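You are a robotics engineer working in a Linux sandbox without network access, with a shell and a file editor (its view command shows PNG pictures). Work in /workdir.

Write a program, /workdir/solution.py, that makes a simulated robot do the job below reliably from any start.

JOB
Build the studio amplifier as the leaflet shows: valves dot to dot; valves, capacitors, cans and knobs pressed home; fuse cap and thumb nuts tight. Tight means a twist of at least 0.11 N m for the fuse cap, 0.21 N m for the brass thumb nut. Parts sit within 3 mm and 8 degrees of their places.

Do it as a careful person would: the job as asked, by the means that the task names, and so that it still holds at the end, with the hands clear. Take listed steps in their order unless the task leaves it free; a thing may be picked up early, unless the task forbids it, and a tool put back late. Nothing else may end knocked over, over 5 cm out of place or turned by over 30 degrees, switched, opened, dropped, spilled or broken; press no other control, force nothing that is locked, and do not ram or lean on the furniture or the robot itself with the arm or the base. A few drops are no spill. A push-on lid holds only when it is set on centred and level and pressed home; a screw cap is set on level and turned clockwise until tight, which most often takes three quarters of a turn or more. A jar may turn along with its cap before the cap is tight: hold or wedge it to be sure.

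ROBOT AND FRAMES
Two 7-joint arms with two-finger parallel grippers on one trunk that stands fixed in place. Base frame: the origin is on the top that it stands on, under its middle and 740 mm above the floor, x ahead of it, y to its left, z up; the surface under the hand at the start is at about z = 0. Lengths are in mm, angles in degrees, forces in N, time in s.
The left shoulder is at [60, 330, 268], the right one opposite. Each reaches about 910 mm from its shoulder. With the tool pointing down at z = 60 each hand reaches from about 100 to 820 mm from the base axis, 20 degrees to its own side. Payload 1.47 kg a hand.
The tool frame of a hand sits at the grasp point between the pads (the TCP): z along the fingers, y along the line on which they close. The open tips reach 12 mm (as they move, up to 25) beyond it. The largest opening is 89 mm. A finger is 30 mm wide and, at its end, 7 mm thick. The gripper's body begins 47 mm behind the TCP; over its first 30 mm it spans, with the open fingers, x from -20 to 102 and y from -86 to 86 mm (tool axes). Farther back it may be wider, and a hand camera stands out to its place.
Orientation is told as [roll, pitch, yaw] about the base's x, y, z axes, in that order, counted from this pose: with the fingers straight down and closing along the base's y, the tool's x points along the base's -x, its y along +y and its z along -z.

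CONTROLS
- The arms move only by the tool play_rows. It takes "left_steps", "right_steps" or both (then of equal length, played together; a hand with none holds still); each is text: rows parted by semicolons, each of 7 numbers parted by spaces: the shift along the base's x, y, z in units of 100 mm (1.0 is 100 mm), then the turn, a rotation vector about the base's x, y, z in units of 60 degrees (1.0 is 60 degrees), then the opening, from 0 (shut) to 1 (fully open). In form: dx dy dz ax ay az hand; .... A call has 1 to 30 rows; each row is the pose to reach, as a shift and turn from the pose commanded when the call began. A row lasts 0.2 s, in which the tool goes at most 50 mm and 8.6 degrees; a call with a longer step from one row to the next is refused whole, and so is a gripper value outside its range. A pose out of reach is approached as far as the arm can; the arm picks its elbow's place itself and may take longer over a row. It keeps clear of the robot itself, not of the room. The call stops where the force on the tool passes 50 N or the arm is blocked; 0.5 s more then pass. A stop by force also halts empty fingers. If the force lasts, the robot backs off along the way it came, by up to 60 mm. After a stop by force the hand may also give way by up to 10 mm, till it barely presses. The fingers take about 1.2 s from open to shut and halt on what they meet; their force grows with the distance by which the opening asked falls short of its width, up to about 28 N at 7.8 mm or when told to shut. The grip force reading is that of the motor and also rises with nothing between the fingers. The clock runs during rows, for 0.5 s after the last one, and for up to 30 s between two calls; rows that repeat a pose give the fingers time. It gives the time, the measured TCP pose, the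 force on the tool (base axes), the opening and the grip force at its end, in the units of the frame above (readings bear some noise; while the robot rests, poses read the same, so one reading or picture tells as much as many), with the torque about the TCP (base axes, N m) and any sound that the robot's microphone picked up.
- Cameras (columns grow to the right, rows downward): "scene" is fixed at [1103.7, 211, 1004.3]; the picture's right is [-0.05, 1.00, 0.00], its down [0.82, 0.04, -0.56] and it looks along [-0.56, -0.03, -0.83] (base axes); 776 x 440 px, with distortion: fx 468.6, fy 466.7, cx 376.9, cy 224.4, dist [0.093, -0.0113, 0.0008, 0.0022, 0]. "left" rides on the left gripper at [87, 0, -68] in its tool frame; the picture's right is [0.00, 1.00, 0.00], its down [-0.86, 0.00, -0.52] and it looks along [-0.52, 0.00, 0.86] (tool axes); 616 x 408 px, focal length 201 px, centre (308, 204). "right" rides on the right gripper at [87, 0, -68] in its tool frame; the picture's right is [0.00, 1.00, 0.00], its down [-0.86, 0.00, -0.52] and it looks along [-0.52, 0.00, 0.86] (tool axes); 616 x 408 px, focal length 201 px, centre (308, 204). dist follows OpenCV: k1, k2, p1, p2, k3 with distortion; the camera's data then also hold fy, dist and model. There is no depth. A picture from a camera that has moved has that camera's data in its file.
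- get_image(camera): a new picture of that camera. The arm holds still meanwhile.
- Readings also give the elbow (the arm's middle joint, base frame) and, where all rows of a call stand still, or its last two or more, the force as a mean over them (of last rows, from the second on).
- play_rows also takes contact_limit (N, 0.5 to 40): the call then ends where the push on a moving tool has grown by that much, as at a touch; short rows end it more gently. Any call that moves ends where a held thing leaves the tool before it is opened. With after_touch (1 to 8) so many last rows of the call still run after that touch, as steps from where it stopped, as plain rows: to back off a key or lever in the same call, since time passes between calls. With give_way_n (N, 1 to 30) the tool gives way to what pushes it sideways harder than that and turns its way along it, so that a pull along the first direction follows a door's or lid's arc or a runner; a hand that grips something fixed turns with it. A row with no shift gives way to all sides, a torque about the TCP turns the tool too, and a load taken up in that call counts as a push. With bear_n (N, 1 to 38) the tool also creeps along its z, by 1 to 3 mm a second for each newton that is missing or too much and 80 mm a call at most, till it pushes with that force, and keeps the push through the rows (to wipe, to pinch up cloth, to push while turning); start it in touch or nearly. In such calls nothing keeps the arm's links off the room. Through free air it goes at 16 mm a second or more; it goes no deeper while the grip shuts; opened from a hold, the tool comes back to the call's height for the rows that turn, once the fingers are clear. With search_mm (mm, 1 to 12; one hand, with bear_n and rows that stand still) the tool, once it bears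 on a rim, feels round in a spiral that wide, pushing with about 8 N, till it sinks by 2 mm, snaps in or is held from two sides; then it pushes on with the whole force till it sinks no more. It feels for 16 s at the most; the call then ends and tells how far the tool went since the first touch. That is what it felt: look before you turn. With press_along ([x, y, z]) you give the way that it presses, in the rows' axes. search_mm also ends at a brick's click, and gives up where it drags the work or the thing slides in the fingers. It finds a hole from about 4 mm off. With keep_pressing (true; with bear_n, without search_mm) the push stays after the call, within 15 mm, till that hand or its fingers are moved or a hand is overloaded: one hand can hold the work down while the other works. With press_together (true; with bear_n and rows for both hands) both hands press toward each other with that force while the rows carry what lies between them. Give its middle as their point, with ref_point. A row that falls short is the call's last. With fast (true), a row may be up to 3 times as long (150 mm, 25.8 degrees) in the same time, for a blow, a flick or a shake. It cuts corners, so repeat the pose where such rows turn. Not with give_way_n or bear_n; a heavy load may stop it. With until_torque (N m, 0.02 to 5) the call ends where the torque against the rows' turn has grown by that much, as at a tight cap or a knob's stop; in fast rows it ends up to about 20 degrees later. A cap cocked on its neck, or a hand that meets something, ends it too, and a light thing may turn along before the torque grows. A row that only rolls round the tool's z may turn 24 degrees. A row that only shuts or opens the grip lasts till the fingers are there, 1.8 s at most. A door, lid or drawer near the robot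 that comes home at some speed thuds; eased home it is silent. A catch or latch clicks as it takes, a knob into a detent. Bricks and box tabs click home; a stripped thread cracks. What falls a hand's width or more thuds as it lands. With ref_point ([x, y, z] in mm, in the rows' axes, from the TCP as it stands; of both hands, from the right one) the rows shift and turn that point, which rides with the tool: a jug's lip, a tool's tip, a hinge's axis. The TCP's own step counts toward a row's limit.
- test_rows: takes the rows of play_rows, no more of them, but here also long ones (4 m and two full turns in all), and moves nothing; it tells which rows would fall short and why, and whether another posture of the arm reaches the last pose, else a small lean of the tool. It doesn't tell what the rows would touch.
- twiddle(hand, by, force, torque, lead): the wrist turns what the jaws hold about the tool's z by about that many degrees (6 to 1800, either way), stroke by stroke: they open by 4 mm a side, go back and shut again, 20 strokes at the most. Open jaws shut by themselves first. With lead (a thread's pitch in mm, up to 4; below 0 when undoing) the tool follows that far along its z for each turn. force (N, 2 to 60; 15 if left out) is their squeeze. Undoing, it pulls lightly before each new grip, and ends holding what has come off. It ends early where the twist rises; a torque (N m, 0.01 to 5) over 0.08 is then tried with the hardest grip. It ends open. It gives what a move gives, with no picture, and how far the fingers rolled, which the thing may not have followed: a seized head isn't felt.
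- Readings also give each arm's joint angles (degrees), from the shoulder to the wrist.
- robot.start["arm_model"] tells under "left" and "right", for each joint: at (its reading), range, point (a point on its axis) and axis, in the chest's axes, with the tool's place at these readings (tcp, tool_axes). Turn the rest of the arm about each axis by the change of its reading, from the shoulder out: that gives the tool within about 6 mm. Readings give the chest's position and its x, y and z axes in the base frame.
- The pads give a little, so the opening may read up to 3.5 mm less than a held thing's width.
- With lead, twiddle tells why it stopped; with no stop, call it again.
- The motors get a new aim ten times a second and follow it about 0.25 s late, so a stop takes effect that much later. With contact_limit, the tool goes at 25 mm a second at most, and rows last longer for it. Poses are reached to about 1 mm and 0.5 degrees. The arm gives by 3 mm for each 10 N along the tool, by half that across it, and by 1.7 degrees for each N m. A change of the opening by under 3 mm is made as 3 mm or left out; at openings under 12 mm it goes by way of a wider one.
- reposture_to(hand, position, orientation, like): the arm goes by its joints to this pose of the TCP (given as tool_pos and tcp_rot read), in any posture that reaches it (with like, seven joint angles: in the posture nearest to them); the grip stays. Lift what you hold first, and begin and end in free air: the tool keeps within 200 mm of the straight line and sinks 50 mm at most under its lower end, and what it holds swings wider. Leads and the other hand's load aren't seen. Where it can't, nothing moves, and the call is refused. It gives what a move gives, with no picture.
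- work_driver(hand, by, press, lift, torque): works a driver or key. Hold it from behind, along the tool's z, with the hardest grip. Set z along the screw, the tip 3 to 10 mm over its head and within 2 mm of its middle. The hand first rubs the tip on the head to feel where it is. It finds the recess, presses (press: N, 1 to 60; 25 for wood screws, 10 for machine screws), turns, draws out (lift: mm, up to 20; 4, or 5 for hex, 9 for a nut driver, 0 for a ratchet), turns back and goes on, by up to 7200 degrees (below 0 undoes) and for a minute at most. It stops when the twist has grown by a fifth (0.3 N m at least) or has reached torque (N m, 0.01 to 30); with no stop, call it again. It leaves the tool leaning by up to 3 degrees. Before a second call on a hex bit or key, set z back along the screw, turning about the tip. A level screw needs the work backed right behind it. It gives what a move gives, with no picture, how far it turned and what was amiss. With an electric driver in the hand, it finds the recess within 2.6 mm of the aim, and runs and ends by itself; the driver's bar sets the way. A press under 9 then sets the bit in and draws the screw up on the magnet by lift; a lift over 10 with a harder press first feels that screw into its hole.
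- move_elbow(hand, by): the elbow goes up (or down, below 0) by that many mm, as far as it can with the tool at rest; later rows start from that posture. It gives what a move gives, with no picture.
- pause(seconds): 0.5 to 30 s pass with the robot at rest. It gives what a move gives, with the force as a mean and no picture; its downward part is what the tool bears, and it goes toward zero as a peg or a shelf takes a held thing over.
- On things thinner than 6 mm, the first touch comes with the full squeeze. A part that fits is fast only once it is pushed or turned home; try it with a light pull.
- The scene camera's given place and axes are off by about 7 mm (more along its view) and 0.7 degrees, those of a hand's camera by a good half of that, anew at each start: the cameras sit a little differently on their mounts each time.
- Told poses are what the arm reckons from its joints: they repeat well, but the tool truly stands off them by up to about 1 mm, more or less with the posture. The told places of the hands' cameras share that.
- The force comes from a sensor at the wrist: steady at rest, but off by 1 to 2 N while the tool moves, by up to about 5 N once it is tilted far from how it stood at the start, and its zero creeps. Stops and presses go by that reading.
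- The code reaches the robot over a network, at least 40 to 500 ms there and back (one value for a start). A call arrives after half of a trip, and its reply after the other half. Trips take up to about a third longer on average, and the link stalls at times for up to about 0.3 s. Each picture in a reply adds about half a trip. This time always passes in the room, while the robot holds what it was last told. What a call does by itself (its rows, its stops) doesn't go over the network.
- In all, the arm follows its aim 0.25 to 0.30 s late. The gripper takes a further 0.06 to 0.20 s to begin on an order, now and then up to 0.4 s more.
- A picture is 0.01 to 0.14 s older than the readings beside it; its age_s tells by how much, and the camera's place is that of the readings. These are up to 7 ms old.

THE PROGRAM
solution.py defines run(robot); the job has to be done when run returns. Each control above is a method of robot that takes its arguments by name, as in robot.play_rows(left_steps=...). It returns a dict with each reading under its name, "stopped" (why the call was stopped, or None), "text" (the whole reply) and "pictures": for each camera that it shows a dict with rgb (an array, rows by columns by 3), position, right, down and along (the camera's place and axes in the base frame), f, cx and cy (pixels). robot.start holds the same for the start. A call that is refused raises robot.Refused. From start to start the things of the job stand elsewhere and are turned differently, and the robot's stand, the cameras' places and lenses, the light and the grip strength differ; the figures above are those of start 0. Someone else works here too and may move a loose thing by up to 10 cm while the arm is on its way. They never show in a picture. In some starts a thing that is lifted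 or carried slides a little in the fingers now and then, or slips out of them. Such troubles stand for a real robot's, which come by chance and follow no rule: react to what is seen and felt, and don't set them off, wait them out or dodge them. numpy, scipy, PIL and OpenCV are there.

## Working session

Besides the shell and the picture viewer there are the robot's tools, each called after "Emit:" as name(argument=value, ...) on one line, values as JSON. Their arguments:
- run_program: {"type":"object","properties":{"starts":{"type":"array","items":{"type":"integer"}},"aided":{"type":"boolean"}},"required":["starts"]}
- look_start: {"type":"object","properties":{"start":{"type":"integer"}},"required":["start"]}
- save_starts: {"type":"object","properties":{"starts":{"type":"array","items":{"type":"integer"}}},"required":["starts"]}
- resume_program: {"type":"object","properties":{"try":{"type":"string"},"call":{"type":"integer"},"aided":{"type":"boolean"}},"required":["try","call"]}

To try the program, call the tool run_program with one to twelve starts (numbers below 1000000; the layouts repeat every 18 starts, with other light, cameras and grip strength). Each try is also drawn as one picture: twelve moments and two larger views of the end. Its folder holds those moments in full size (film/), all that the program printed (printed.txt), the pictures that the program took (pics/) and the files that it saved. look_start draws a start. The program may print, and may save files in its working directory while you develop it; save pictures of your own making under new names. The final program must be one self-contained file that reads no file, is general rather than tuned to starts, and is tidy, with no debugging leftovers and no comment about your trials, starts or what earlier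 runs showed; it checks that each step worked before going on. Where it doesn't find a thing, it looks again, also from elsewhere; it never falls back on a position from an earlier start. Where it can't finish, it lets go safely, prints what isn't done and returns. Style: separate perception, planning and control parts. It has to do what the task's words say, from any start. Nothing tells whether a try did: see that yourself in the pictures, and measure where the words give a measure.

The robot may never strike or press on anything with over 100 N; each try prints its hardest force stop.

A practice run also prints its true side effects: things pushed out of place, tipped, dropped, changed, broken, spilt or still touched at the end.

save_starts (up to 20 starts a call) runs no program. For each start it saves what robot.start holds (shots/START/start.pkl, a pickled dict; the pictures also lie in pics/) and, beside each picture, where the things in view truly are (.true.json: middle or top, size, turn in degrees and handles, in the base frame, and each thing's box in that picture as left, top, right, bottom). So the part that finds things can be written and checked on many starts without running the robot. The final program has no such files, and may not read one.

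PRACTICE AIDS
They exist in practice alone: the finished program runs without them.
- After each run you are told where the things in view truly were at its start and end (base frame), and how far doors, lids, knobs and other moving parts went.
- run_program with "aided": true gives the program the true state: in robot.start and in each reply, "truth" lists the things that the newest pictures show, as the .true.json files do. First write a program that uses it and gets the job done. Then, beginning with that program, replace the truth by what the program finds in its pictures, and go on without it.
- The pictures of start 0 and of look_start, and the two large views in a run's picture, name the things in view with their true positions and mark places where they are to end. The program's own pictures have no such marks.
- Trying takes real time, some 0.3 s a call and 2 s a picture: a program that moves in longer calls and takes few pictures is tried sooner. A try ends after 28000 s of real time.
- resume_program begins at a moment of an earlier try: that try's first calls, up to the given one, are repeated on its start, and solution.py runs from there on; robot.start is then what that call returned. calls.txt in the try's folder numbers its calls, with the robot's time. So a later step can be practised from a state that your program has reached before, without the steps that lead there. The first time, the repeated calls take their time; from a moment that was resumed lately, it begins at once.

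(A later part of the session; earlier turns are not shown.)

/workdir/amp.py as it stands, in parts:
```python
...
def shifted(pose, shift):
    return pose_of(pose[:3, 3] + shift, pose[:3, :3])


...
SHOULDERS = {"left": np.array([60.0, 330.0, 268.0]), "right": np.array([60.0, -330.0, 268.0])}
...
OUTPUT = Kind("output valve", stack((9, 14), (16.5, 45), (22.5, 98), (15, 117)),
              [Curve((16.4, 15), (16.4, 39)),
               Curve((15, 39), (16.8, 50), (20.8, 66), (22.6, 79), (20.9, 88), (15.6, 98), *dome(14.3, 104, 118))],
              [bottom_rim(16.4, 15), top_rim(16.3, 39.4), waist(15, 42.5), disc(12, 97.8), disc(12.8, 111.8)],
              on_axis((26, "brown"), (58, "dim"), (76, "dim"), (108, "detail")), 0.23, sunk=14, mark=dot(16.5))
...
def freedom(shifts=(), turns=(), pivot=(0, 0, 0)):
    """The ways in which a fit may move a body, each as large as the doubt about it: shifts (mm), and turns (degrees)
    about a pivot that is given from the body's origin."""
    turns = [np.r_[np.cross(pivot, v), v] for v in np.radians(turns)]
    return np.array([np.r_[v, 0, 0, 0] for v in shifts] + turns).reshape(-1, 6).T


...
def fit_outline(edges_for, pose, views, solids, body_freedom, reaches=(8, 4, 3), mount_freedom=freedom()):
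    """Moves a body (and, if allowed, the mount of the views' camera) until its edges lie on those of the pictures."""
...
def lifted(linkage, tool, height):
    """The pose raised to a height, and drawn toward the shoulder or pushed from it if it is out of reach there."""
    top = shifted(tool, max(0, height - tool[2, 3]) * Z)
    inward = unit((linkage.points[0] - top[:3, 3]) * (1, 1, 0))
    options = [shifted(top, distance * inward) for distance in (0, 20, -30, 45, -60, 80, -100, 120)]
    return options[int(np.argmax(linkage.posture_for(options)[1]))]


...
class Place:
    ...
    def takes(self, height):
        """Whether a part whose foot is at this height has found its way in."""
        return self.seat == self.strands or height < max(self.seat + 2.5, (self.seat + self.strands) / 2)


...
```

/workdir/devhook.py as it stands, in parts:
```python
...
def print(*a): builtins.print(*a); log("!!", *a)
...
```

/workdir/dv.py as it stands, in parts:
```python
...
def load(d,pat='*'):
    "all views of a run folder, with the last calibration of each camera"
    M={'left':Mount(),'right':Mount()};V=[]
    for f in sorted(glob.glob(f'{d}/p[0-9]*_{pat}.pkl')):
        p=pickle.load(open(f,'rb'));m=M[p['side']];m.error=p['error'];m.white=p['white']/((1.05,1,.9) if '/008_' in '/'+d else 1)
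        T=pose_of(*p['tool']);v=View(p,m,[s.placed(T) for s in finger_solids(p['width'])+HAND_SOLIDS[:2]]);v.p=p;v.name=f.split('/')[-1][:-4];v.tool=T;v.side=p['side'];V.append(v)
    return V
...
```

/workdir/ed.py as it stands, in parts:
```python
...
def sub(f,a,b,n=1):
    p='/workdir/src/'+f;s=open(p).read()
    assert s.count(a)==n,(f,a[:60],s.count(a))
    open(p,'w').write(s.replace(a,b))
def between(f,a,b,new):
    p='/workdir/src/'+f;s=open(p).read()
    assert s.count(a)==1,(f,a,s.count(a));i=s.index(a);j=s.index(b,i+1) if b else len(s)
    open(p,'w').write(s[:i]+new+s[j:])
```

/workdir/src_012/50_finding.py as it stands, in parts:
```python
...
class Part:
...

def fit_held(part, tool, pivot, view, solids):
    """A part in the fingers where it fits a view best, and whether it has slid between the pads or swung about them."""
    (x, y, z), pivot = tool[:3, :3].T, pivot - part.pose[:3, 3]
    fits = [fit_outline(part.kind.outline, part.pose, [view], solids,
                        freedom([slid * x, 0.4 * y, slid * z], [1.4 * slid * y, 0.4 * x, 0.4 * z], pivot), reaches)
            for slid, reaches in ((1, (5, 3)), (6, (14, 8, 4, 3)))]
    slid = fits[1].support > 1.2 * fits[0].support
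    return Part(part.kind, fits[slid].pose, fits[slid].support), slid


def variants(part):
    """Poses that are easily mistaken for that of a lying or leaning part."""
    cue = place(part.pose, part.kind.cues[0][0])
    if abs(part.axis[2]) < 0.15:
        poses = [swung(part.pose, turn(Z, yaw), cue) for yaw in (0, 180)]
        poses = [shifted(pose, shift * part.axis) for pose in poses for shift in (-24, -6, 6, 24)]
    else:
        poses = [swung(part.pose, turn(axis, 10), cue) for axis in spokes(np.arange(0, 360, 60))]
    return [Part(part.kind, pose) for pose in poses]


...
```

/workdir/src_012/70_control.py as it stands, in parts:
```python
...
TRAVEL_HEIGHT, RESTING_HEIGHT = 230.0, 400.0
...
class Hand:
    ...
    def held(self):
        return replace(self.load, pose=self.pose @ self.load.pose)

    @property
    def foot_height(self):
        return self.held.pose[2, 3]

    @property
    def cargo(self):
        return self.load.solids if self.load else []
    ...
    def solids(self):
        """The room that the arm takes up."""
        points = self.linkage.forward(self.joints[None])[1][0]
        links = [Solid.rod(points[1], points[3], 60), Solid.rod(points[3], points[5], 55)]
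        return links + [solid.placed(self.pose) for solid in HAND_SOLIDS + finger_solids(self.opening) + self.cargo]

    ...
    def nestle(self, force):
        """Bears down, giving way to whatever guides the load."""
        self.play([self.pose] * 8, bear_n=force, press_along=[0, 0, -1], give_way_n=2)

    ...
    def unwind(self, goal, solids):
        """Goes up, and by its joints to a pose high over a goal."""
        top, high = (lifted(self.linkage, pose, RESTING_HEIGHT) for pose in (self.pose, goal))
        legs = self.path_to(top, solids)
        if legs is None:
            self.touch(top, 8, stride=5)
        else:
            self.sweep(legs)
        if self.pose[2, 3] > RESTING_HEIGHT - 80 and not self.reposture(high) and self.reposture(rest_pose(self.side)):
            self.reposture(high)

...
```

```bash
cd /workdir; cat src/80_* src/90_* devhook.py; cat t.py; cat dv.py
```

```text
# ======================================================================================================================
# Control: handling the parts
# ======================================================================================================================

TRIAL_FORCE, FULL_FORCE = 18, 37
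PECKS = [(0, 0, 0), (2.5, 0, 0), (-2.5, 0, 0), (0, 0, 7), (0, 0, -7),      # ahead, aside and turned
         (1.2, 2.2, 0), (-1.2, -2.2, 0), (1.2, -2.2, 0), (-1.2, 2.2, 0)]


class Fitter:
    """Takes parts from where they are and puts them in their sockets."""

    def __init__(self, arms, scout, bench):
        self.arms, self.scout, self.bench = arms, scout, bench
        self.source = None       # the part that was last picked up, as it lay before

    def fit(self, kind, at):
        """Puts a part of this kind in its socket, by way of a tray if it has to be taken anew."""
        socket, handling = socket_for(kind, at, self.bench), HANDLING[kind]
        for _ in range(5):
            hand, spot = self.fetch(kind, socket)
            if spot is socket:
                break
            self.put_down(hand, spot)
        else:
            raise Setback(f"the {kind.name} cannot be taken so that it fits")
        if kind.keyed and not hand.load.oriented:
            self.scout.read_key(hand)
        if handling.snaps:
            self.press_in(hand, socket)
        else:
            self.set_in(hand, socket)
            if handling.torque:
                self.screw_down(hand, socket)
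            hand.release()
        self.bench.fitted.append(Part(kind, pose_of((*at, handling.home))))
        with suppress(Setback):
            hand.withdraw()

    def fetch(self, kind, socket):
        """Picks up a part of this kind; returns the hand that has it and the place to which it can take it."""
        for _ in range(6):
            part, grasp = self.choose(kind, socket)
            hand, planned = self.arms.use(grasp.side), part.pose
            try:
                self.arms.go(hand, backed(planned @ grasp.grip, STANDOFF), grasp.opening)
                if not self.scout.confirm(part, hand.view()):
                    if not self.scout.examine(part):
                        self.scout.take_stock([part.middle])
                elif pose_gap(planned @ grasp.grip, part.pose @ grasp.grip) < 6:
                    self.pick(hand, part, grasp)
                    return hand, grasp.place
            except Setback:
                part.failed += (grasp,)
                raise
        raise Setback(f"the {kind.name} is never where it was seen")

    def choose(self, kind, socket):
        """The part of this kind to take, and the grasp for it: one that is in the way, else one that is easy to take."""
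        bench = self.bench
        home = nearest_side(bench.tray_of(kind).pose[:3, 3])
        linkages = {side: self.arms.hands[side].linkage for side in sorted(SHOULDERS, key=lambda side: side != home)}
        parts = [part for part in bench.loose if part.kind is kind]
        for part in sorted(parts, key=lambda part: (bench.ground(part.middle[None])[0] < PLATE, not part.upright)):
            if not part.examined and kind.marked_on("side", "top") and not self.scout.examine(part):
                self.scout.take_stock([part.middle])
                raise Setback(f"the {kind.name} was not where it had been seen")
            grasp = plan_move(part, socket, bench, linkages)
            if grasp:
                return part, grasp
        for part in parts:
            part.failed = ()
        raise Setback(f"no {kind.name} can be got at")

    def pick(self, hand, part, grasp):
        tool = part.pose @ grasp.grip
        hand.line(backed(tool, STANDOFF - 15))
        if abs(hand.opening - grasp.opening) > 3:
            hand.grip(grasp.opening)
        if hand.touch(tool, 6, stride=5) and hand.off(tool) > 2:
            part.examined, part.score = False, 0
            raise Setback(f"the hand met something on its way to the {part.kind.name}")
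        hand.settle(tool, 0.8)
        if not hand.take(replace(part, pose=inverse(grasp.grip), examined=part.examined and part.upright, failed=())):
            hand.grip(grasp.opening)
            part.examined, part.score = False, 0
            raise Setback(f"the fingers missed the {part.kind.name}")
        self.bench.loose.remove(part)
        self.source = part
        hand.line(shifted(hand.pose, STANDOFF * Z), 15)

    def aim(self, hand, spot, height, angle):
        """The tool's pose that has the held part's foot at this height over its place."""
        return spot.pose(height, angle) @ inverse(hand.load.pose)

    def bring(self, hand, spot):
        """Carries the held part high over its place and makes sure of that; returns which way round it goes in."""
        low = spot.seat + STANDOFF
        high = max(low, *(shape.pose[2, 3] + shape.half[2] + 15 for shape in spot.fixture.shapes))
        for _ in range(3):
            solids = self.arms.obstacles(hand)
            angle = plan_turn(hand.linkage, hand.pose, hand.load, spot, solids)
            if angle is None:
                raise Setback(f"there is no room to put the {hand.load.kind.name} in as it is held")
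            tools = [self.aim(hand, spot, height, angle) for height in np.linspace(low, high, 4)]
            self.arms.go(hand, tools[max(np.flatnonzero(hand.linkage.posture_for(tools)[1]), default=0)])
            planned = self.aim(hand, spot, spot.seat, angle)
            found = self.scout.line_up(hand, spot.fixture, 6, sidestep=58 * (hand.load.kind is GUARD))
            if not found and spot.fixture is self.bench.chassis:
                self.scout.locate_chassis(hand, spot.fixture.pose)
            elif pose_gap(planned, self.aim(hand, spot, spot.seat, angle)) < 7:
                break
        if HANDLING[hand.load.kind].torque and spot.fixture is self.bench.chassis:
            back = turning_room(hand.linkage, hand.joints, planned, spot.pose(0)[:3, 3], 1, hand.opening + 9, solids)
            hand.roll(hand.held.pose[:3, 3], back)
            angle += back
        return angle

    def lower(self, hand, spot, angle):
        """Lines the held part up by sight just over its place, and lowers it till it touches."""
        if hand.touch(self.aim(hand, spot, spot.clear + 9, angle), 6, stride=5):
            raise Setback(f"something is in the {hand.load.kind.name}'s way")
        self.scout.line_up(hand, spot.fixture, 2)
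        hand.settle(self.aim(hand, spot, spot.clear + 6, angle))
        hand.tare()
        if spot.clear - spot.strands < 30 or not hand.touch(self.aim(hand, spot, spot.strands + 8, angle), 3, stride=5):
            hand.touch(self.aim(hand, spot, spot.seat - 3, angle), 3)

    def raise_off(self, hand, spot):
        """Lifts the held part off its place; tells whether it came away freely."""
        return not hand.touch(shifted(hand.pose, (spot.clear + 9 - hand.foot_height) * Z), 10, stride=5)

    def set_in(self, hand, spot):
        """Sets the held part in a place that takes it without force."""
        angle = self.bring(hand, spot)
        for _ in range(3):
            self.lower(hand, spot, angle)
            if not spot.takes(hand.foot_height) and hand.load.kind is GUARD:
                hand.nestle(6)
            if not spot.takes(hand.foot_height):
                hand.search(8, 3)
            if spot.takes(hand.foot_height):
                return angle
            self.raise_off(hand, spot)
        raise Setback(f"the {hand.load.kind.name} finds no way in")

    def put_down(self, hand, spot):
        angle = self.set_in(hand, spot)
        self.bench.loose.append(replace(hand.load, pose=spot.pose(spot.seat, angle)))
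        hand.release(12)
        hand.withdraw()

    def press(self, hand, socket, foot, sunk=False):
        """Presses harder and harder on a part whose foot is this far below the hand, turning it the way its key urges.
        The full force is used only once the part sinks; tells whether it did."""
        axes, start, force = hand.pose[:3, :3], hand.pose[2, 3], 3
        for _ in range(14):
            force = min(force + 5, FULL_FORCE if sunk else TRIAL_FORCE)
            hand.push(force, axes)
            height = hand.pose[2, 3] - foot
            sunk = sunk or start - hand.pose[2, 3] > 3.5 or socket.takes(height)
            stalled = force == (FULL_FORCE if sunk else TRIAL_FORCE) and abs(hand.twist) < (0.15 if sunk else 0.06)
            if hand.snapped or stalled or height < socket.seat - 4:
                break
            axes = turn(Z, np.clip((3.5 if sunk else 10) * hand.twist, -1.3, 1.3)) @ axes
        hand.push(2, axes)
        return sunk

    def press_in(self, hand, socket):
        """Presses the held part home, trying a little to the side or turned if it finds no way in."""
        kind, angle = hand.load.kind, self.bring(hand, socket)
        for ahead, aside, turned in PECKS:
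            self.lower(hand, socket.beside(turn(Z, heading_of(hand.pose)) @ (ahead, aside, 0)), angle + turned * kind.keyed)
            sunk = hand.snapped or self.press(hand, socket, hand.pose[2, 3] - hand.foot_height)
            if sunk and not hand.snapped:
                self.scout.check_load(hand, hand.view())
            if hand.snapped or sunk and socket.takes(hand.foot_height - 2) or not self.raise_off(hand, socket):
                break
        else:
            hand.load.examined = hand.load.oriented = False
            raise Setback(f"the {kind.name} finds no way in")
        standing = Part(kind, socket.pose(max(hand.foot_height, socket.seat), angle), examined=True)
        hand.release()
        if not hand.snapped:
            self.bench.loose.append(standing)
            self.press_on(hand, kind, socket)
            self.bench.loose.remove(standing)
        elif kind is KNOB:
            self.true_up(hand, Part(kind, socket.pose(socket.seat)))

    def press_on(self, hand, kind, socket):
        """Presses with the shut fingers on a part that stands in its socket."""
        def tips_at(height):
            return pose_of(socket.pose(height + kind.height)[:3, 3] - fingertip(0) * hand.pose[:3, 2], hand.pose[:3, :3])

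        hand.withdraw(60)
        hand.line(tips_at(socket.strands + 15))
        hand.grip(0)
        hand.tare()
        hand.touch(tips_at(socket.seat - 3), 3)
        foot = tips_at(socket.seat)[2, 3] - socket.seat
        self.press(hand, socket, foot, sunk=True)
        if not hand.snapped and abs(hand.pose[2, 3] - foot - socket.seat) > 1.5:
            raise Setback(f"the {kind.name} does not go home")

    def true_up(self, hand, knob):
        """Turns a knob that has been pressed home till its pointer stands right."""
        centre = knob.pose[:3, 3]
        for _ in range(2):
            error = self.scout.read_pointer(hand, knob)
            if abs(error) < 5.5:
                return
            spin = heading_of(inverse(spun(knob.pose, error)) @ hand.pose)
            hand.roll(centre, 22.5 - spin % 45)
            hand.grip(0)
            hand.roll(centre, -error, 2, until_torque=0.25)
            hand.release()

    def screw_down(self, hand, socket):
        """Turns the held part clockwise, stroke by stroke, till it has been felt to be tight twice running."""
        kind, solids = hand.load.kind, self.arms.obstacles(hand)
        handling, centre = HANDLING[kind], (socket.pose(0)[:3, 3] + hand.held.pose[:3, 3]) / 2 * (1, 1, 0)
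        turned = stops = 0
        for _ in range(40):
            room, before = turning_room(hand.linkage, hand.joints, hand.pose, centre, -1, kind.width + 9, solids), hand.pose
            stopped = hand.roll(centre, -room, 8 if stops else 20, bear_n=4, until_torque=handling.torque)
            turned += (heading_of(before) - heading_of(hand.pose) + 30) % 360 - 30
            cocked = stopped and turned < handling.thread / 2
            if cocked:
                hand.roll(centre, 60)
                turned -= 60
            stops = stops + 1 if stopped and not cocked else 0
            if stops == 2:
                return
            if turned > 1.3 * handling.thread + 400:
                break
            height = np.interp(turned, (0, handling.thread), (handling.seat, handling.home))
            centre = self.shift_grip(hand, centre + height * Z, 60 if stops else 300, solids) * (1, 1, 0)
        if hand.touch(shifted(hand.pose, 12 * Z), 9):
            hand.release()
            raise Impasse(f"the {kind.name} does not come tight")
        self.source.examined = hand.load.examined = False
        raise Setback(f"the {kind.name} does not take the thread")

    def shift_grip(self, hand, foot, most, solids):
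        """Lets go of a part that stands on its thread, turns back and takes it again; returns where it was felt."""
        kind = hand.load.kind
        hand.release()
        tool = pose_of(foot) @ grip_on(kind, heading_of(hand.pose))
        hand.line(shifted(tool, 3 * Z))
        back = min(most, turning_room(hand.linkage, hand.joints, tool, foot, 1, kind.width + 9, solids))
        hand.roll(foot, back, 23)
        hand.settle(swung(tool, turn(Z, back), foot), 0.7)
        before = hand.pose
        if not hand.take(Part(kind, inverse(grip_on(kind, 0)))):
            hand.grip(kind.width + 9)
            raise Setback(f"the {kind.name} is gone from its thread")
        closing = before[:3, 1]
        return foot + closing * (closing @ (hand.pose[:3, 3] - foot)) * 0.7

    def recover(self):
        """After a setback, frees the hands and finds out where things are."""
        for hand in self.arms.hands.values():
            if hand.load and not hand.holds(hand.load.kind):
                lost, hand.load = hand.held.middle, None
                hand.withdraw(max(TRAVEL_HEIGHT - hand.pose[2, 3], 10))
                self.scout.take_stock([lost, self.source.middle])
            elif hand.load:
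                self.put_back(hand)
            elif hand.pose[2, 3] < TRAVEL_HEIGHT - 40:
                hand.withdraw()
        self.scout.take_stock()

    def put_back(self, hand):
        """Stands the held part on its tray, or else lays it where it came from."""
        bench, part = self.bench, self.source
        hand.line(shifted(hand.pose, max(200 - hand.foot_height, 0) * Z), 15)
        self.scout.check_load(hand, hand.view())
        for spot in standing_places(hand.held, bench, SHOULDERS[hand.side]):
            if plan_turn(hand.linkage, hand.pose, hand.load, spot, self.arms.obstacles(hand)) is not None:
                return self.put_down(hand, spot)
        tool = part.pose @ inverse(hand.load.pose)
        self.arms.go(hand, shifted(tool, STANDOFF * Z))
        hand.touch(shifted(tool, -2 * Z), 3, stride=4)
        bench.loose.append(Part(part.kind, hand.held.pose, score=0))
        hand.release(12)
        hand.withdraw()


# ======================================================================================================================
# The job
# ======================================================================================================================

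STEPS = [*((KNOB, at) for at in SHAFTS),
         (FUSE, FUSE_HOLDER), (CAP, FUSE_HOLDER),
         *((CAPACITOR, at) for at in CAPACITOR_SOCKETS),
         *((DRIVER, at) for at in DRIVER_SOCKETS),
         *((CAN, at) for at in DRIVER_SOCKETS),
         (RECTIFIER, RECTIFIER_SOCKET), *((OUTPUT, at) for at in reversed(OUTPUT_SOCKETS)),
         (GUARD, (0, 0)),
         *((NUT, at) for at in POSTS)]
ATTEMPTS = 5


def persist(step, recover):
    """Does a step, recovering from setbacks and trying again; tells whether it was done."""
    for attempt in range(ATTEMPTS):
        try:
            if attempt:
                recover()
            step()
            return True
        except Setback as setback:
            print(f"Setback: {setback}.")
            if isinstance(setback, Impasse):
                break
    return False


def run(robot):
    bench = Bench()
    arms = Arms(robot, bench)
    scout = Scout(arms, bench)
    fitter = Fitter(arms, scout, bench)
    undone = list(STEPS)
    if persist(lambda: scout.survey(robot.start["pictures"]), lambda: None) and persist(scout.take_stock, lambda: None):
        while undone and persist(lambda: fitter.fit(*undone[0]), fitter.recover):
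            undone.pop(0)
    for hand in arms.hands.values():
        if hand.load:
            persist(fitter.recover, lambda: None)
        persist(lambda: arms.park(hand), hand.withdraw)
    print("Not done: " + ", ".join(kind.name for kind, _ in undone) + "." if undone else "The amplifier is built.")


# ---- development only
import pickle, time, builtins, traceback, os, re
np.set_printoptions(precision=1, suppress=True, linewidth=200)
LOG = open("log.txt", "w", buffering=1)
T0 = time.process_time()
START = int(re.findall(r"start(\d+)", os.getcwd())[-1]) if re.findall(r"start(\d+)", os.getcwd()) else -1
def log(*a): builtins.print(*a, file=LOG)
def print(*a): builtins.print(*a); log("!!", *a)
def desc(T): return np.r_[T[:3, 3], bearing(T[:3, 0]), angle_between(T[:3, 2], Z)]
TAG = ["start"]; COUNT = [0]; TRUTH = [None]; CALLS = [0]; LAST = [None]; WORLD = {}
NAMES = {CAPACITOR: "can capacitor", KNOB: "fluted knob", FUSE: "cartridge fuse"}
_call, _view = Hand.call, Hand.view
class TimeUp(Exception): pass
CAP_S = [2600]; BEFORE = [None]
def call(self, control, **kw):
    if self.reading.get("time_s", 0) > CAP_S[0]: raise TimeUp()
    if BEFORE[0]: kw = BEFORE[0](self, control, kw)
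    try: rep = _call(self, control, **kw)
    except Setback as e: log("  REFUSED", control, e); raise
    CALLS[0] += 1
    if control == "get_image":
        TRUTH[0] = rep.get("truth"); return rep
    s = self.side; opts = {k: v for k, v in kw.items() if not k.endswith("_steps") and k not in ("hand", "position", "orientation", "like", "press_along")}
    n = kw.get(s + "_steps", "").count(";") + 1
    P = self.pose
    extra = [x.split("; the commanded")[0].replace("the force on the tool changed by as much as was asked", "CONTACT").replace(" (left hand)", "").replace(" (right hand)", "") for x in rep["text"].split("\n") if not x.startswith(("left_", "right_", "time_s", "chest")) and "joints allow" not in x and "stops so far" not in x]
    o = ",".join(f"{k[:5]}={v}" if v is not True else k for k, v in opts.items())
    log(f"  #{CALLS[0]} t{rep['time_s']:.0f} {s[0]} {control[:4]}{n} {o} p{P[:3,3]} h{heading_of(P):.1f} l{angle_between(P[:3,2],-Z):.1f} F{self.value('contact_force')} T{np.round(self.value('wrist_torque'),2).tolist()} w{self.opening:.1f}" + (f" foot{self.foot_height:.1f}" if self.load else "") + (f" q{self.joints.round().astype(int)}" if kw.get('fast') or control[:4]=='repo' else '') + (f" {extra}" if extra else ""))
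    return rep
def view(self, picture=None):
    picture = picture or self.call("get_image", camera=self.side)["pictures"][self.side]
    v = _view(self, picture); COUNT[0] += 1
    p = dict(picture); p.update(tool=(self.pose[:3, 3], self.pose[:3, :3]), width=self.opening, truth=TRUTH[0], side=self.side, error=self.mount.error.copy(), white=self.mount.white.copy())
    b = WORLD.get("bench"); pack = lambda q: (q.kind.name, q.pose.copy())
    p.update(load=self.load and pack(self.held), loose=[pack(q) for q in b.loose], fitted=[pack(q) for q in b.fitted], fixtures=[(f.top, len(f.holes), f.pose.copy()) for f in b.fixtures], held=[pack(h.held) for h in WORLD["arms"].hands.values() if h.load])
    name = f"p{COUNT[0]:03d}_{self.side[0]}_{TAG[0]}.pkl"; pickle.dump(p, open(name, "wb")); v.name = name; log("  pic", name, f"call{CALLS[0]}")
    return v
Hand.call, Hand.view = call, view
def true_of(part):
    c = [t for t in TRUTH[0] or [] if t["name"] == NAMES.get(part.kind, part.kind.name)]
    return min(c, key=lambda t: norm(np.array(t["centre"]) - part.middle)) if c else None
def err(part):
    t = true_of(part)
    if not t: return f"at{desc(part.pose)}"
    return f"e{part.middle - t['centre']} yaw{wrap(bearing(part.pose[:3, 0]) - t['yaw']):.1f} tilt{angle_between(part.axis, Z):.1f}/{t['tilt']}"
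def wrap_method(cls, name, before=None, after=None):
    old = getattr(cls, name)
    def new(self, *a, **k):
        if before: before(self, *a, **k)
        r = old(self, *a, **k)
        if after: after(self, r, *a, **k)
        return r
    setattr(cls, name, new)
def tag(t): TAG[0] = t.replace(" ", "")
def spy(name):
    old = globals()[name]
    def new(*a, **k):
        r = old(*a, **k); WORLD[name] = r; return r
    globals()[name] = new
for n_ in ("fit_part", "fit_held", "fit_fixture", "read_mark"): spy(n_)
def mk():
    r = WORLD.pop("read_mark", "-"); return f"mark {r if r is None or isinstance(r, str) else round(float(r), 1)}"
def fixerr(f):
    t = [t for t in TRUTH[0] or [] if "chassis" in t["name"]]
    return f"e{f.pose[:2, 3] - t[0]['centre'][:2]} yaw{bearing(f.pose[:3, 0]) - t[0]['yaw']:.2f}" if t and f.top > 30 else f"at{desc(f.pose)}"
wrap_method(Scout, "__init__", after=lambda s, r, arms, bench: WORLD.update(bench=bench, arms=arms))
wrap_method(Scout, "survey", lambda s, *a: tag("survey"), lambda s, r, *a: [log("FOUND", q.kind.name, f"{q.score:.2f}", q.middle, q.axis if not q.upright else "") for q in s.bench.loose] + [log("FIXTURES", [desc(f.pose) for f in s.bench.fixtures], "missing", [k.name for k in s.bench.missing])])
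wrap_method(Scout, "locate_chassis", after=lambda s, r, h, *a, **k: log("CHASSIS", h.side, len(r), f"{WORLD['fit_fixture'].support:.2f}", fixerr(s.bench.chassis), h.mount.error[:3, 3], rotation_vector(h.mount.error[:3, :3])))
wrap_method(Scout, "take_stock", lambda s, *a: (tag("stock"), log("STOCK", a, [k.name for k in s.bench.missing])))
wrap_method(Scout, "examine", lambda s, q: tag("examine" + q.kind.name), lambda s, r, q: log("EXAMINE", q.kind.name, r, f"{WORLD['fit_part'].score:.2f}", err(q), mk()))
wrap_method(Scout, "confirm", after=lambda s, r, q, v: log("CONFIRM", q.kind.name, r, f"{WORLD['fit_part'].score:.2f}", err(q), mk()))
wrap_method(Scout, "check_load", after=lambda s, r, h, v: log("LOAD", h.load.kind.name, r, f"{WORLD['fit_held'][0].score:.2f} slid{int(WORLD['fit_held'][1])}", err(h.held), mk(), "in tool", h.load.pose[:3, 3], h.load.axis * 57))
wrap_method(Scout, "line_up", lambda s, h, f, d, **k: tag(("high" if d > 3 else "hover") + h.load.kind.name), lambda s, r, h, f, d, **k: log("LINEUP", r, f"{WORLD['fit_fixture'].support:.2f} n{WORLD['fit_fixture'].count}", fixerr(f)))
wrap_method(Scout, "read_key", lambda s, h: tag("pins"), lambda s, r, h: log("PINS", mk(), err(h.held)))
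wrap_method(Scout, "read_pointer", lambda s, h, k: tag("pointer"), lambda s, r, h, k: log("POINTER", f"{r:.1f}", err(k)))
wrap_method(Fitter, "fit", lambda s, k, at: log(f"STEP {k.name} {at} cpu{time.process_time() - T0:.0f}"))
wrap_method(Fitter, "choose", after=lambda s, r, k, so: (tag("over" + k.name), log("GRASP", k.name, r[1].side, f"spin{heading_of(r[1].grip):.0f} pitch{angle_between(r[1].grip[:3, 2], -Z):.0f} cost{r[1].cost:.1f} open{r[1].opening:.0f}", "socket" if r[1].place is so else r[1].place.at)))
wrap_method(Fitter, "recover", lambda s: log("RECOVER"))
_run = run
def run(robot):
    pickle.dump(robot.start, open("start.pkl", "wb"))
    if "SUBSETS" in globals(): STEPS[:] = [STEPS[i] for i in SUBSETS(START)]
    try: (globals().get("EXPERIMENTS", {}).get(START) or _run)(robot)
    except TimeUp: print("time cap")
    except Exception: log(traceback.format_exc()); raise
from dv import *
for d in sorted(glob.glob('runs/012_*')+glob.glob('runs/010_start56')):
  out=[]
  for v in load(d,'h*outputvalve')[:6]:
    P=v.p['load'][1];K=OUTPUT;x,y,z=v.tool[:3,:3].T
    pads=place(v.tool,(fingertip(v.p['width'])-8)*Z)
    a,sl=fit_held(Part(K,P),v.tool,pads,v,[])
    ax=(inverse(v.tool)@a.pose)[:3,2]
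    out.append(f"{a.score:.2f} s{int(sl)} r{np.degrees(ax[1]):.1f}")
  print(d[-2:],' | '.join(out))
from amp import *
STAND=MAST+COLUMNS
import pickle,glob,time,json,sys
from cam import hcat,vcat,save,grid
np.set_printoptions(precision=2,suppress=True,linewidth=170)
def oldview(f,mount):
    p=pickle.load(open(f,'rb'));T=pose_of(*p['tool'])
    v=View(p,mount,[s.placed(T) for s in finger_solids(p['width'])+HAND_SOLIDS[:2]]);v.p=p;return v
def desc(T): return np.r_[T[:3,3],bearing(T[:3,0]),angle_between(T[:3,2],Z)]
def load(d,pat='*'):
    "all views of a run folder, with the last calibration of each camera"
    M={'left':Mount(),'right':Mount()};V=[]
    for f in sorted(glob.glob(f'{d}/p[0-9]*_{pat}.pkl')):
        p=pickle.load(open(f,'rb'));m=M[p['side']];m.error=p['error'];m.white=p['white']/((1.05,1,.9) if '/008_' in '/'+d else 1)
        T=pose_of(*p['tool']);v=View(p,m,[s.placed(T) for s in finger_solids(p['width'])+HAND_SOLIDS[:2]]);v.p=p;v.name=f.split('/')[-1][:-4];v.tool=T;v.side=p['side'];V.append(v)
    return V
def truth_of(v): return v.p['truth'] or []
def crop(v,P,half_mm,size=220):
    c=v.project(np.array(P,float));d=unplace(v.pose,P)[2];h=half_mm*v.focal/d;s=size/(2*h)
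    M=np.array([[s,0,size/2-s*c[0]],[0,s,size/2-s*c[1]]])
    return cv2.warpAffine(v.rgb,M,(size,size),flags=cv2.INTER_CUBIC),M
def dots(im,M,px,col=(0,255,0)):
    for p in px@M[:,:2].T+M[:,2]:
        x,y=int(round(p[0])),int(round(p[1]))
        if 0<=x<im.shape[1]-1 and 0<=y<im.shape[0]-1: im[y:y+2,x:x+2]=col
    return im
def target_of(v):
    "truth thing that a close-up was aimed at"
    tag=v.name.split('_')[2];c=[t for t in truth_of(v) if t['name'].replace(' ','')==tag]
    if not c: return None
    return min(c,key=lambda t:min(angle_between(np.array(t['centre'])-v.eye,v.pose[:3,2])*2,norm((np.array(t['centre'])-v.tool[:3,3])[:2])))
RUNS=sorted(glob.glob('/workdir/runs/008_*'))
KINDS={'can capacitor':CAPACITOR,'driver valve':DRIVER,'rectifier valve':RECTIFIER,'output valve':OUTPUT,'fluted knob':KNOB,'fuse cap':CAP,'shield can':CAN,'cartridge fuse':FUSE,'valve guard':GUARD,'nut':NUT}
def upright_pose(t): return pose_of((*t['centre'][:2],t['foot_top_z'][0]),turn(Z,t['yaw']))
def overlay(v,K,P,half=None,size=260,col=(0,255,0)):
    im,M=crop(v,place(P,(0,0,K.height/2)),half or max(K.height*.55,K.solids[0].half[0]*1.1)+10,size)
    return dots(im,M,v.project(place(P,K.outline(unplace(P,v.eye)).points)),col)
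def with_nuts(tr):
    t=[t for t in tr if t['name']=='fuse cap'][0];T=pose_of(t['centre'],turn(Z,t['yaw']))
    return tr+[dict(name='nut',centre=place(T,q),yaw=t['yaw'],tilt=0,foot_top_z=[20,36],size=[28,28,16]) for q in((-160,70,-5),(-80,70,-5))]
```

```bash
cd /workdir; export OMP_NUM_THREADS=1 OPENBLAS_NUM_THREADS=1; cat > e1.py <<'EOF'
from ed import *
between('50_finding.py','def fit_held(','def variants(','''def fit_held(part, tool, pivot, view, solids):
    """A part in the fingers where it fits a view best, and whether it has slid between the pads or swung about them.
    A barrel-shaped bulb may also rock from pad to pad."""
    (x, y, z), pivot = tool[:3, :3].T, pivot - part.pose[:3, 3]
    fits = []
    for slid, reaches in ((1, (5, 3)), (6, (18, 8, 4, 3))):
        rock = 1.2 * slid if part.kind is OUTPUT else 0.4
        ways = freedom([slid * x, 0.4 * y, slid * z], [1.4 * slid * y, rock * x, 0.4 * z], pivot)
        fits.append(fit_outline(part.kind.outline, part.pose, [view], solids, ways, reaches))
    slid = fits[1].support > 1.2 * fits[0].support
    return Part(part.kind, fits[slid].pose, fits[slid].support), slid


''')
sub('70_control.py','''    def foot_height(self):
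        return self.held.pose[2, 3]
''','''    def foot_height(self):
        """The height of the load's foot, at its higher end if it is askew."""
        pose = self.held.pose
        return pose[2, 3] + abs(pose[2, 0]) * self.load.kind.solids[0].half[0]
''')
sub('80_fitter.py','''                hand.nestle(6)
            if not spot.takes(hand.foot_height):
''','''                hand.nestle(6)
            elif not spot.takes(hand.foot_height):
''')
sub('70_control.py','''        top, high = (lifted(self.linkage, pose, RESTING_HEIGHT) for pose in (self.pose, goal))
''','''        outward = np.sign(SHOULDERS[self.side][1]) * Y
        start = shifted(self.pose, 40 * outward * (self.pose[:3, 3] @ outward < -100))
        top, high = (lifted(self.linkage, pose, RESTING_HEIGHT) for pose in (start, goal))
''')
EOF
python e1.py && ./mk.sh && python t.py; ./lg.sh 012_start75 "STEP valve guard" 60 1 220
```

```text
56 0.41 s0 r-2.3 | 0.37 s0 r-2.5 | 0.37 s1 r-2.8 | 0.31 s0 r-1.3 | 0.31 s0 r-0.5 | 0.42 s1 r-1.2
66 0.38 s0 r-0.1 | 0.34 s0 r-0.1 | 0.41 s0 r0.1 | 0.32 s0 r-0.1
67 
68 0.45 s1 r7.6 | 0.43 s1 r7.7 | 0.41 s1 r7.9 | 0.43 s1 r7.9 | 0.39 s1 r8.4 | 0.43 s1 r8.5
69 0.41 s0 r0.0 | 0.35 s0 r-0.3 | 0.42 s0 r1.0 | 0.39 s0 r0.9
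70 0.41 s0 r0.7 | 0.35 s0 r0.7 | 0.43 s0 r0.2 | 0.42 s0 r0.2
71 0.43 s0 r0.1 | 0.41 s0 r0.0 | 0.42 s0 r0.0 | 0.36 s0 r0.0
72 0.46 s0 r0.1 | 0.41 s0 r0.1 | 0.43 s0 r-0.3 | 0.39 s0 r-0.1
73 0.48 s0 r0.2 | 0.41 s0 r0.1 | 0.43 s0 r-0.1 | 0.41 s0 r-0.0
74 
75 0.37 s0 r0.2 | 0.35 s0 r0.2 | 0.35 s0 r0.2 | 0.32 s0 r-0.0
76 0.44 s0 r0.1 | 0.39 s0 r-0.1 | 0.33 s0 r-2.3 | 0.42 s0 r-3.2 | 0.37 s0 r-3.2 | 0.40 s0 r-3.2
77 0.49 s0 r-0.3 | 0.49 s0 r-0.2 | 0.43 s0 r-0.3 | 0.37 s0 r-0.1
STEP valve guard (0,0) cpu62
GRASP valve guard left spin0 pitch0 cost0.1 open70 socket
CONFIRM valve guard True 0.78 at[557.4 422.5 20 53.8 0] mark -
 #544 t1094 l play1 p[557.6 422.7 117.3] h53.7 l0.1 F[-0.8 -0.1 -0.7] T[0.03,-0.12,0.01] w70.3
 #545 t1098 l play15 conta=6 p[557.6 422.6 47.7] h53.7 l0.4 F[-0.9 -0.2 -0.4] T[0.04,-0.12,0.01] w70.3
 #546 t1100 l play1 p[557.5 422.7 47.6] h53.7 l0.4 F[-0.8 -0.2 -0.4] T[0.05,-0.13,0.01] w56.0
 #547 t1102 l play6 p[557.3 422 132.6] h53.7 l0.4 F[-0.6 -0.3 -2.1] T[0.05,-0.08,0.01] w56.0 foot105.5
LOAD valve guard True 0.80 slid0 at[399.5 138.2 237.6 45.1 0.4] mark - in tool [-0.2 -0.1 27.5] [0.5 -0.1 -57]
LINEUP True 0.62 n136 at[399.2 138.8 0 44.9 0]
 #555 t1115 l play12 conta=6 p[399.6 139.1 206.3] h44.9 l0.5 F[-0.8 -0.3 -1.9] T[0.05,-0.11,0.01] w56.0 foot178.8
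LOAD valve guard True 0.74 slid0 at[399.5 138.9 179.3 45 0.2] mark - in tool [0 -0.1 27] [0.4 -0.1 -57]
LINEUP False 0.83 n46 at[399.2 138.8 0 44.9 0]
 #557 t1116 l play1 p[398.8 138.8 203.6] h44.9 l0.2 F[-0.6 -0.3 -1.9] T[0.04,-0.08,0.01] w56.0 foot176.6
 #558 t1118 l play1 p[400.1 139 203.4] h44.4 l0.6 F[-0.6 -0.3 -2] T[0.05,-0.08,0.01] w56.0 foot176.4
 #559 t1120 l play9 conta=3 p[399.2 139.3 191] h44.4 l0.5 F[-1 -0.1 -1.7] T[0.03,-0.13,0.01] w56.0 foot164.0 ['row 6: CONTACT']
 #560 t1122 l play8 bear_=6,give_=2 p[399.8 139.1 185] h44.4 l3.2 F[-0.7 0.2 2.4] T[-0.16,0.07,0.03] w56.0 foot158.1
 #561 t1124 l play1 p[399.7 139.1 185] h44.4 l3.2 F[-0.7 -0.2 -0.1] T[0.03,-0.09,0.02] w65.5
 #562 t1126 l play5 p[398 140.1 268.7] h44.4 l2.5 F[-0.6 -0.3 -0.1] T[0.04,-0.08,0.01] w65.5
STEP thumb nut (100,0) cpu63
GRASP thumb nut left spin50 pitch0 cost0.0 open43 socket
CONFIRM thumb nut True 0.59 at[684.5 335.9 20 53.8 0] mark -
 #565 t1131 l play1 p[684.9 335.3 120.2] h-256.1 l0.2 F[-0.8 -0.5 -0.1] T[0.06,-0.1,0.01] w42.3
 #566 t1135 l play15 conta=6 p[684.3 336 49.2] h-256.1 l0.2 F[-0.9 -0.4 -0.2] T[0.05,-0.14,0.01] w42.3
 #567 t1136 l play1 p[684.4 335.5 49.3] h-256.2 l0.4 F[-0.6 -0.4 -0.1] T[0.05,-0.08,0.02] w28.0
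 #568 t1138 l play6 p[684.3 335.8 133.8] h-256.1 l0.4 F[-0.6 -0.3 -1] T[0.05,-0.09,0.01] w28.0 foot104.1
LOAD thumb nut True 0.77 slid0 at[470.6 210.1 262.4 54.8 1.7] mark - in tool [-0.3 -0.8 30.1] [-1.9 0 -57]
LINEUP True 0.70 n189 at[399.3 138 0 44.9 0]
 #571 t1144 l play7 p[472.1 210.1 293.1] h-121.8 l0.1 F[-0.7 -0.3 -0.8] T[0.05,-0.09,0.01] w28.0 foot263.0
 #572 t1146 l play4 p[470.8 211.3 292.7] h-45.3 l0.3 F[-0.9 -0.3 -1.1] T[0.05,-0.11,0.01] w28.0 foot262.6
 #573 t1150 l play15 conta=6 p[470.4 209.5 222] h-44.9 l1.9 F[-0.6 -0.1 -0.8] T[0.02,-0.1,0.01] w28.0 foot191.9
LOAD thumb nut True 0.62 slid0 at[470.8 209 191.7 -94.9 1.4] mark - in tool [0.3 -0.1 30.3] [-0.5 -0 -57]
LINEUP True 0.63 n240 at[399.1 137.6 0 45 0]
 #575 t1151 l play1 p[469.7 208.3 219.6] h-45.0 l0.5 F[-0.6 -0.2 -0.8] T[0.04,-0.08,0.02] w28.0 foot189.3
 #576 t1152 l play1 p[469.5 208.5 219.4] h-44.9 l0.6 F[-0.7 -0.2 -0.9] T[0.03,-0.1,0.01] w28.0 foot189.1
 #577 t1154 l play5 conta=3 p[469.9 207.8 206.1] h-44.9 l0.8 F[-0.6 -0.5 0.1] T[0.07,-0.08,0.01] w28.0 foot175.8 ['row 5: CONTACT']
 #578 t1157 l play7 bear_=4,until=0.32 p[470.4 207.9 205.9] h-185.2 l0.8 F[-0.7 -3.1 1.5] T[0.07,-0.05,0.03] w27.7 foot175.6
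 #579 t1159 l play7 bear_=4,until=0.32 p[470 207.6 205.5] h34.6 l0.5 F[-3 -2.1 1.9] T[-0.01,-0.1,0.04] w27.7 foot175.2
 #580 t1160 l play1 bear_=4,until=0.32 p[469.9 207.6 205.2] h14.4 l0.6 F[-4.5 -2.2 4.2] T[0,0.06,0.04] w27.7 foot174.9
 #581 t1162 l play1 p[469.9 207.6 205.1] h14.4 l0.5 F[-0.5 -0.3 -0.3] T[0.05,-0.07,0.01] w36.7
 #582 t1162 l play1 p[470.8 209.2 207.1] h14.9 l0.2 F[-0.8 -0.4 -0.2] T[0.07,-0.11,0.02] w36.7
 #583 t1165 l play7 p[468.7 207.5 207.7] h-195.0 l0.2 F[-0.6 -0.3 -0.4] T[0.06,-0.08,0.01] w36.7
 #584 t1167 l play7 p[471 207.5 207.3] h-45.0 l0.2 F[-0.7 -0.4 -0.2] T[0.07,-0.1,0.02] w36.7
 #585 t1168 l play1 p[470.2 208.5 206.6] h-45.8 l0.3 F[-0.7 -0.5 -0.4] T[0.09,-0.09,0.02] w36.7
 #586 t1169 l play1 p[470 208.2 206.7] h-45.8 l0.3 F[-0.6 -0.4 -0.2] T[0.05,-0.06,0] w27.7
 #587 t1172 l play7 bear_=4,until=0.32 p[470.3 207.6 206.4] h-185.9 l0.3 F[-3 0.2 5.3] T[0.07,0.01,0.04] w27.7 foot176.7
 #588 t1174 l play7 bear_=4,until=0.32 p[469.7 207.6 205.9] h34.2 l0.1 F[-2.4 0.2 3.6] T[0.05,-0.03,0.04] w27.7 foot176.2
 #589 t1175 l play1 bear_=4,until=0.32 p[469.6 207.8 205.9] h14.2 l0.1 F[-2.6 0.1 3.6] T[0.04,-0.05,0.04] w27.7 foot176.2
 #590 t1176 l play1 p[469.6 207.8 205.8] h14.2 l0.1 F[-0.6 -0.3 -0.2] T[0.05,-0.09,0.01] w36.7
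 #591 t1177 l play1 p[469.6 207.8 205.9] h14.2 l0.1 F[-0.6 -0.2 -0.3] T[0.04,-0.09,0.01] w36.7
 #592 t1180 l play7 p[470.7 208.7 206] h-195.7 l0.1 F[-0.5 -0.6 -0.5] T[0.09,-0.08,0.02] w36.7
 #593 t1182 l play7 p[470 209 206.5] h-45.6 l0.2 F[-0.5 -0.4 -0.4] T[0.06,-0.07,0.01] w36.7
 #594 t1183 l play1 p[470 207.8 205.4] h-45.9 l0.3 F[-0.8 -0.3 -0.2] T[0.05,-0.11,0.01] w36.7
 #595 t1184 l play1 p[469.8 207.8 205.4] h-45.9 l0.3 F[-1.2 -0.7 -0.2] T[0.04,-0.09,0.01] w27.7
 #596 t1186 l play7 bear_=4,until=0.32 p[470.1 207.8 205] h-186.1 l0.2 F[-2.8 -0.4 3.7] T[0.09,-0.04,0.04] w27.7 foot175.3
 #597 t1189 l play7 bear_=4,until=0.32 p[470 207.9 204.4] h33.8 l0.2 F[-3.8 0 5.3] T[0.09,-0.01,0.04] w27.7 foot174.7
 #598 t1190 l play1 bear_=4,until=0.32 p[470 207.9 204.3] h14.2 l0.2 F[-2.5 0.1 3.3] T[0.1,-0.03,0.04] w27.7 foot174.6
 #599 t1192 l play1 p[470 207.9 204.3] h14.2 l0.2 F[-0.6 -0.4 -0.4] T[0.07,-0.08,0.02] w36.7
 #600 t1192 l play1 p[470 207.8 205.7] h14.2 l0.2 F[-0.4 -0.4 -0.5] T[0.07,-0.06,0.02] w36.7
 #601 t1195 l play7 p[470.3 208.8 205.1] h-195.7 l0.1 F[-0.7 -0.4 -0.3] T[0.06,-0.1,0.01] w36.7
 #602 t1197 l play7 p[469.7 207.7 204.9] h-45.6 l0.2 F[-0.5 -0.5 -0.4] T[0.08,-0.06,0.01] w36.7
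 #603 t1198 l play1 p[470.2 207.9 205.1] h-45.8 l0.1 F[0.7 0.6 -0.2] T[0.1,-0.12,0.02] w27.7
```

```bash
cd /workdir; python - <<'EOF'
import json,glob
f=sorted(glob.glob('shots/*/pics/*scene*.true.json'))[0]
print(f);d=json.load(open(f));print(type(d));
for t in (d if isinstance(d,list) else d.get('things',d))[:30]: print(json.dumps(t)[:420])
EOF
grep -h "slipped" runs/01[012]_*/log.txt | sort | uniq -c; for d in runs/012_start*; do grep -B2 "slipped" $d/log.txt | cut -c1-200; done
```

```text
shots/0/pics/000_scene.true.json
<class 'dict'>
{"name": "amplifier chassis", "centre": [400.0, 138.0, 92.0], "size": [340.0, 210.0, 183.0], "yaw": 45.0, "tilt": 0, "foot_top_z": [0.0, 183.0], "box": [292, 138, 442, 281]}
{"name": "cartridge fuse", "centre": [774.0, 350.0, 24.0], "size": [10.0, 10.0, 38.0], "yaw": 37.0, "tilt": 0, "foot_top_z": [5.0, 43.0], "box": [453, 353, 460, 362]}
{"name": "valve guard", "centre": [615.0, 420.0, 31.0], "size": [232.0, 56.0, 21.0], "yaw": 37.0, "tilt": 0, "foot_top_z": [20.0, 41.0], "box": [441, 245, 531, 339]}
{"name": "can capacitor", "centre": [251.0, -193.0, 50.0], "size": [33.0, 33.0, 85.0], "yaw": 42.0, "tilt": 0, "foot_top_z": [7.0, 92.0], "box": [237, 142, 255, 169]}
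{"name": "can capacitor", "centre": [155.0, -146.0, 50.0], "size": [33.0, 33.0, 85.0], "yaw": 42.0, "tilt": 0, "foot_top_z": [7.0, 92.0], "box": [261, 118, 278, 144]}
{"name": "driver valve", "centre": [318.0, -242.0, 40.0], "size": [29.0, 29.0, 80.0], "yaw": -63.0, "tilt": 0, "foot_top_z": [0.0, 80.0], "box": [216, 166, 232, 190]}
{"name": "driver valve", "centre": [366.0, -188.0, 40.0], "size": [29.0, 29.0, 80.0], "yaw": 150.0, "tilt": 0, "foot_top_z": [0.0, 80.0], "box": [233, 181, 249, 205]}
{"name": "rectifier valve", "centre": [92.0, 63.0, 54.0], "size": [36.0, 36.0, 107.0], "yaw": 133.0, "tilt": 0, "foot_top_z": [0.0, 107.0], "box": [338, 102, 352, 134]}
{"name": "output valve", "centre": [222.0, -85.0, 65.0], "size": [45.0, 45.0, 117.0], "yaw": 42.0, "tilt": 0, "foot_top_z": [6.0, 123.0], "box": [278, 129, 296, 163]}
{"name": "output valve", "centre": [73.0, -85.0, 65.0], "size": [45.0, 45.0, 117.0], "yaw": 42.0, "tilt": 0, "foot_top_z": [6.0, 123.0], "box": [285, 91, 303, 125]}
{"name": "fluted knob", "centre": [677.0, 189.0, 29.0], "size": [26.0, 26.0, 18.0], "yaw": 37.0, "tilt": 0, "foot_top_z": [20.0, 38.0], "box": [375, 305, 387, 318]}
{"name": "fluted knob", "centre": [725.0, 225.0, 29.0], "size": [26.0, 26.0, 18.0], "yaw": 37.0, "tilt": 0, "foot_top_z": [20.0, 38.0], "box": [391, 326, 403, 339]}
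{"name": "fluted knob", "centre": [772.0, 261.0, 29.0], "size": [26.0, 26.0, 18.0], "yaw": 37.0, "tilt": 0, "foot_top_z": [20.0, 38.0], "box": [408, 348, 420, 362]}
{"name": "shield can", "centre": [613.0, 323.0, 57.0], "size": [44.0, 42.0, 74.0], "yaw": 37.0, "tilt": 0, "foot_top_z": [20.0, 94.0], "box": [431, 266, 453, 298]}
{"name": "shield can", "centre": [693.0, 383.0, 57.0], "size": [44.0, 42.0, 74.0], "yaw": 37.0, "tilt": 0, "foot_top_z": [20.0, 94.0], "box": [459, 300, 485, 332]}
{"name": "fuse cap", "centre": [820.0, 298.0, 33.0], "size": [26.0, 25.0, 26.0], "yaw": 37.0, "tilt": 0, "foot_top_z": [20.0, 46.0], "box": [426, 370, 439, 387]}
      4 !! Setback: the capacitor slipped out of the fingers.
      1 !! Setback: the driver valve slipped out of the fingers.
      2 !! Setback: the fuse cap slipped out of the fingers.
      3 !! Setback: the fuse slipped out of the fingers.
      4 !! Setback: the knob slipped out of the fingers.
      2 !! Setback: the shield can slipped out of the fingers.
      3 !! Setback: the thumb nut slipped out of the fingers.
      2 !! Setback: the valve guard slipped out of the fingers.
  #287 t544 r play6  p[ 309.1 -196.8  136.2] h-88.7 l29.4 F[-0.1  0.  -0.5] T[0.09, -0.03, 0.02] w0.0 foot121.1 ['stopped in row 6: the held thing left the tool']
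  #288 t545 r play1  p[ 309.1 -196.8  136.3] h-88.6 l29.4 F[-0.1  0.1 -0.7] T[0.07, -0.04, 0.02] w0.0 foot121.2
!! Setback: the capacitor slipped out of the fingers.
--
  #440 t839 l play20 fast p[592.3 217.2 261.3] h-264.0 l0.1 F[0.4 0.8 0.8] T[-0.12, 0.06, 0.01] w0.0 foot197.8 q[  1  14  12  95  -3  72 -70] ['heard: thud', 'stopped in row 10: the held thing left th
  #441 t840 l play1  p[592.3 217.3 261.2] h-264.0 l0.1 F[0.2 0.8 0.7] T[-0.12, 0.03, 0.01] w0.0 foot197.7
!! Setback: the shield can slipped out of the fingers.
  #612 t1104 l play6  p[721.3 324.4 134.9] h-72.8 l0.1 F[-0.4  0.3  0.4] T[-0.05, -0.06, 0.0] w0.0 foot105.2 ['stopped in row 6: the held thing left the tool']
  #613 t1105 l play1  p[721.3 324.3 134.8] h-72.8 l0.1 F[-0.3  0.3  0.3] T[-0.05, -0.03, -0.01] w0.0 foot105.1
!! Setback: the thumb nut slipped out of the fingers.
  #284 t529 r play16 fast p[380.6 157.5 273.2] h-125.6 l0.2 F[-0.2  0.1  0.6] T[-0.01, -0.04, 0.01] w0.0 foot196.7 q[56 21  0 82  0 77  2] ['heard: thud', 'stopped in row 14: the held thing left the t
  #285 t530 r play1  p[380.5 157.3 273. ] h-125.6 l0.3 F[0.  0.1 0.6] T[0.0, -0.02, 0.01] w0.0 foot196.5
!! Setback: the capacitor slipped out of the fingers.
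--
  #318 t632 r play12 fast p[ 353.1 -128.5  149.7] h-0.5 l10.0 F[ 0.3 -0.4  0.5] T[0.04, 0.05, 0.01] w0.0 foot121.6 q[  62  -23  -32  152   -5   42 -145] ['heard: thud', 'stopped in row 12: the held th
  #319 t633 r play1  p[ 353.2 -128.4  149.6] h-0.5 l10.0 F[ 0.  -0.4  0.5] T[0.05, 0.01, 0.0] w0.0 foot121.5
!! Setback: the capacitor slipped out of the fingers.
  #254 t483 r play6  p[ 285.3 -282.2  107.1] h-138.6 l37.2 F[-0.6 -1.5  0.2] T[0.15, -0.07, -0.01] w0.0 foot86.8 ['stopped in row 5: the held thing left the tool']
  #255 t484 r play1  p[ 285.3 -282.3  107. ] h-138.5 l37.3 F[-0.6 -1.2  0. ] T[0.14, -0.08, -0.01] w0.0 foot86.8
!! Setback: the capacitor slipped out of the fingers.
```

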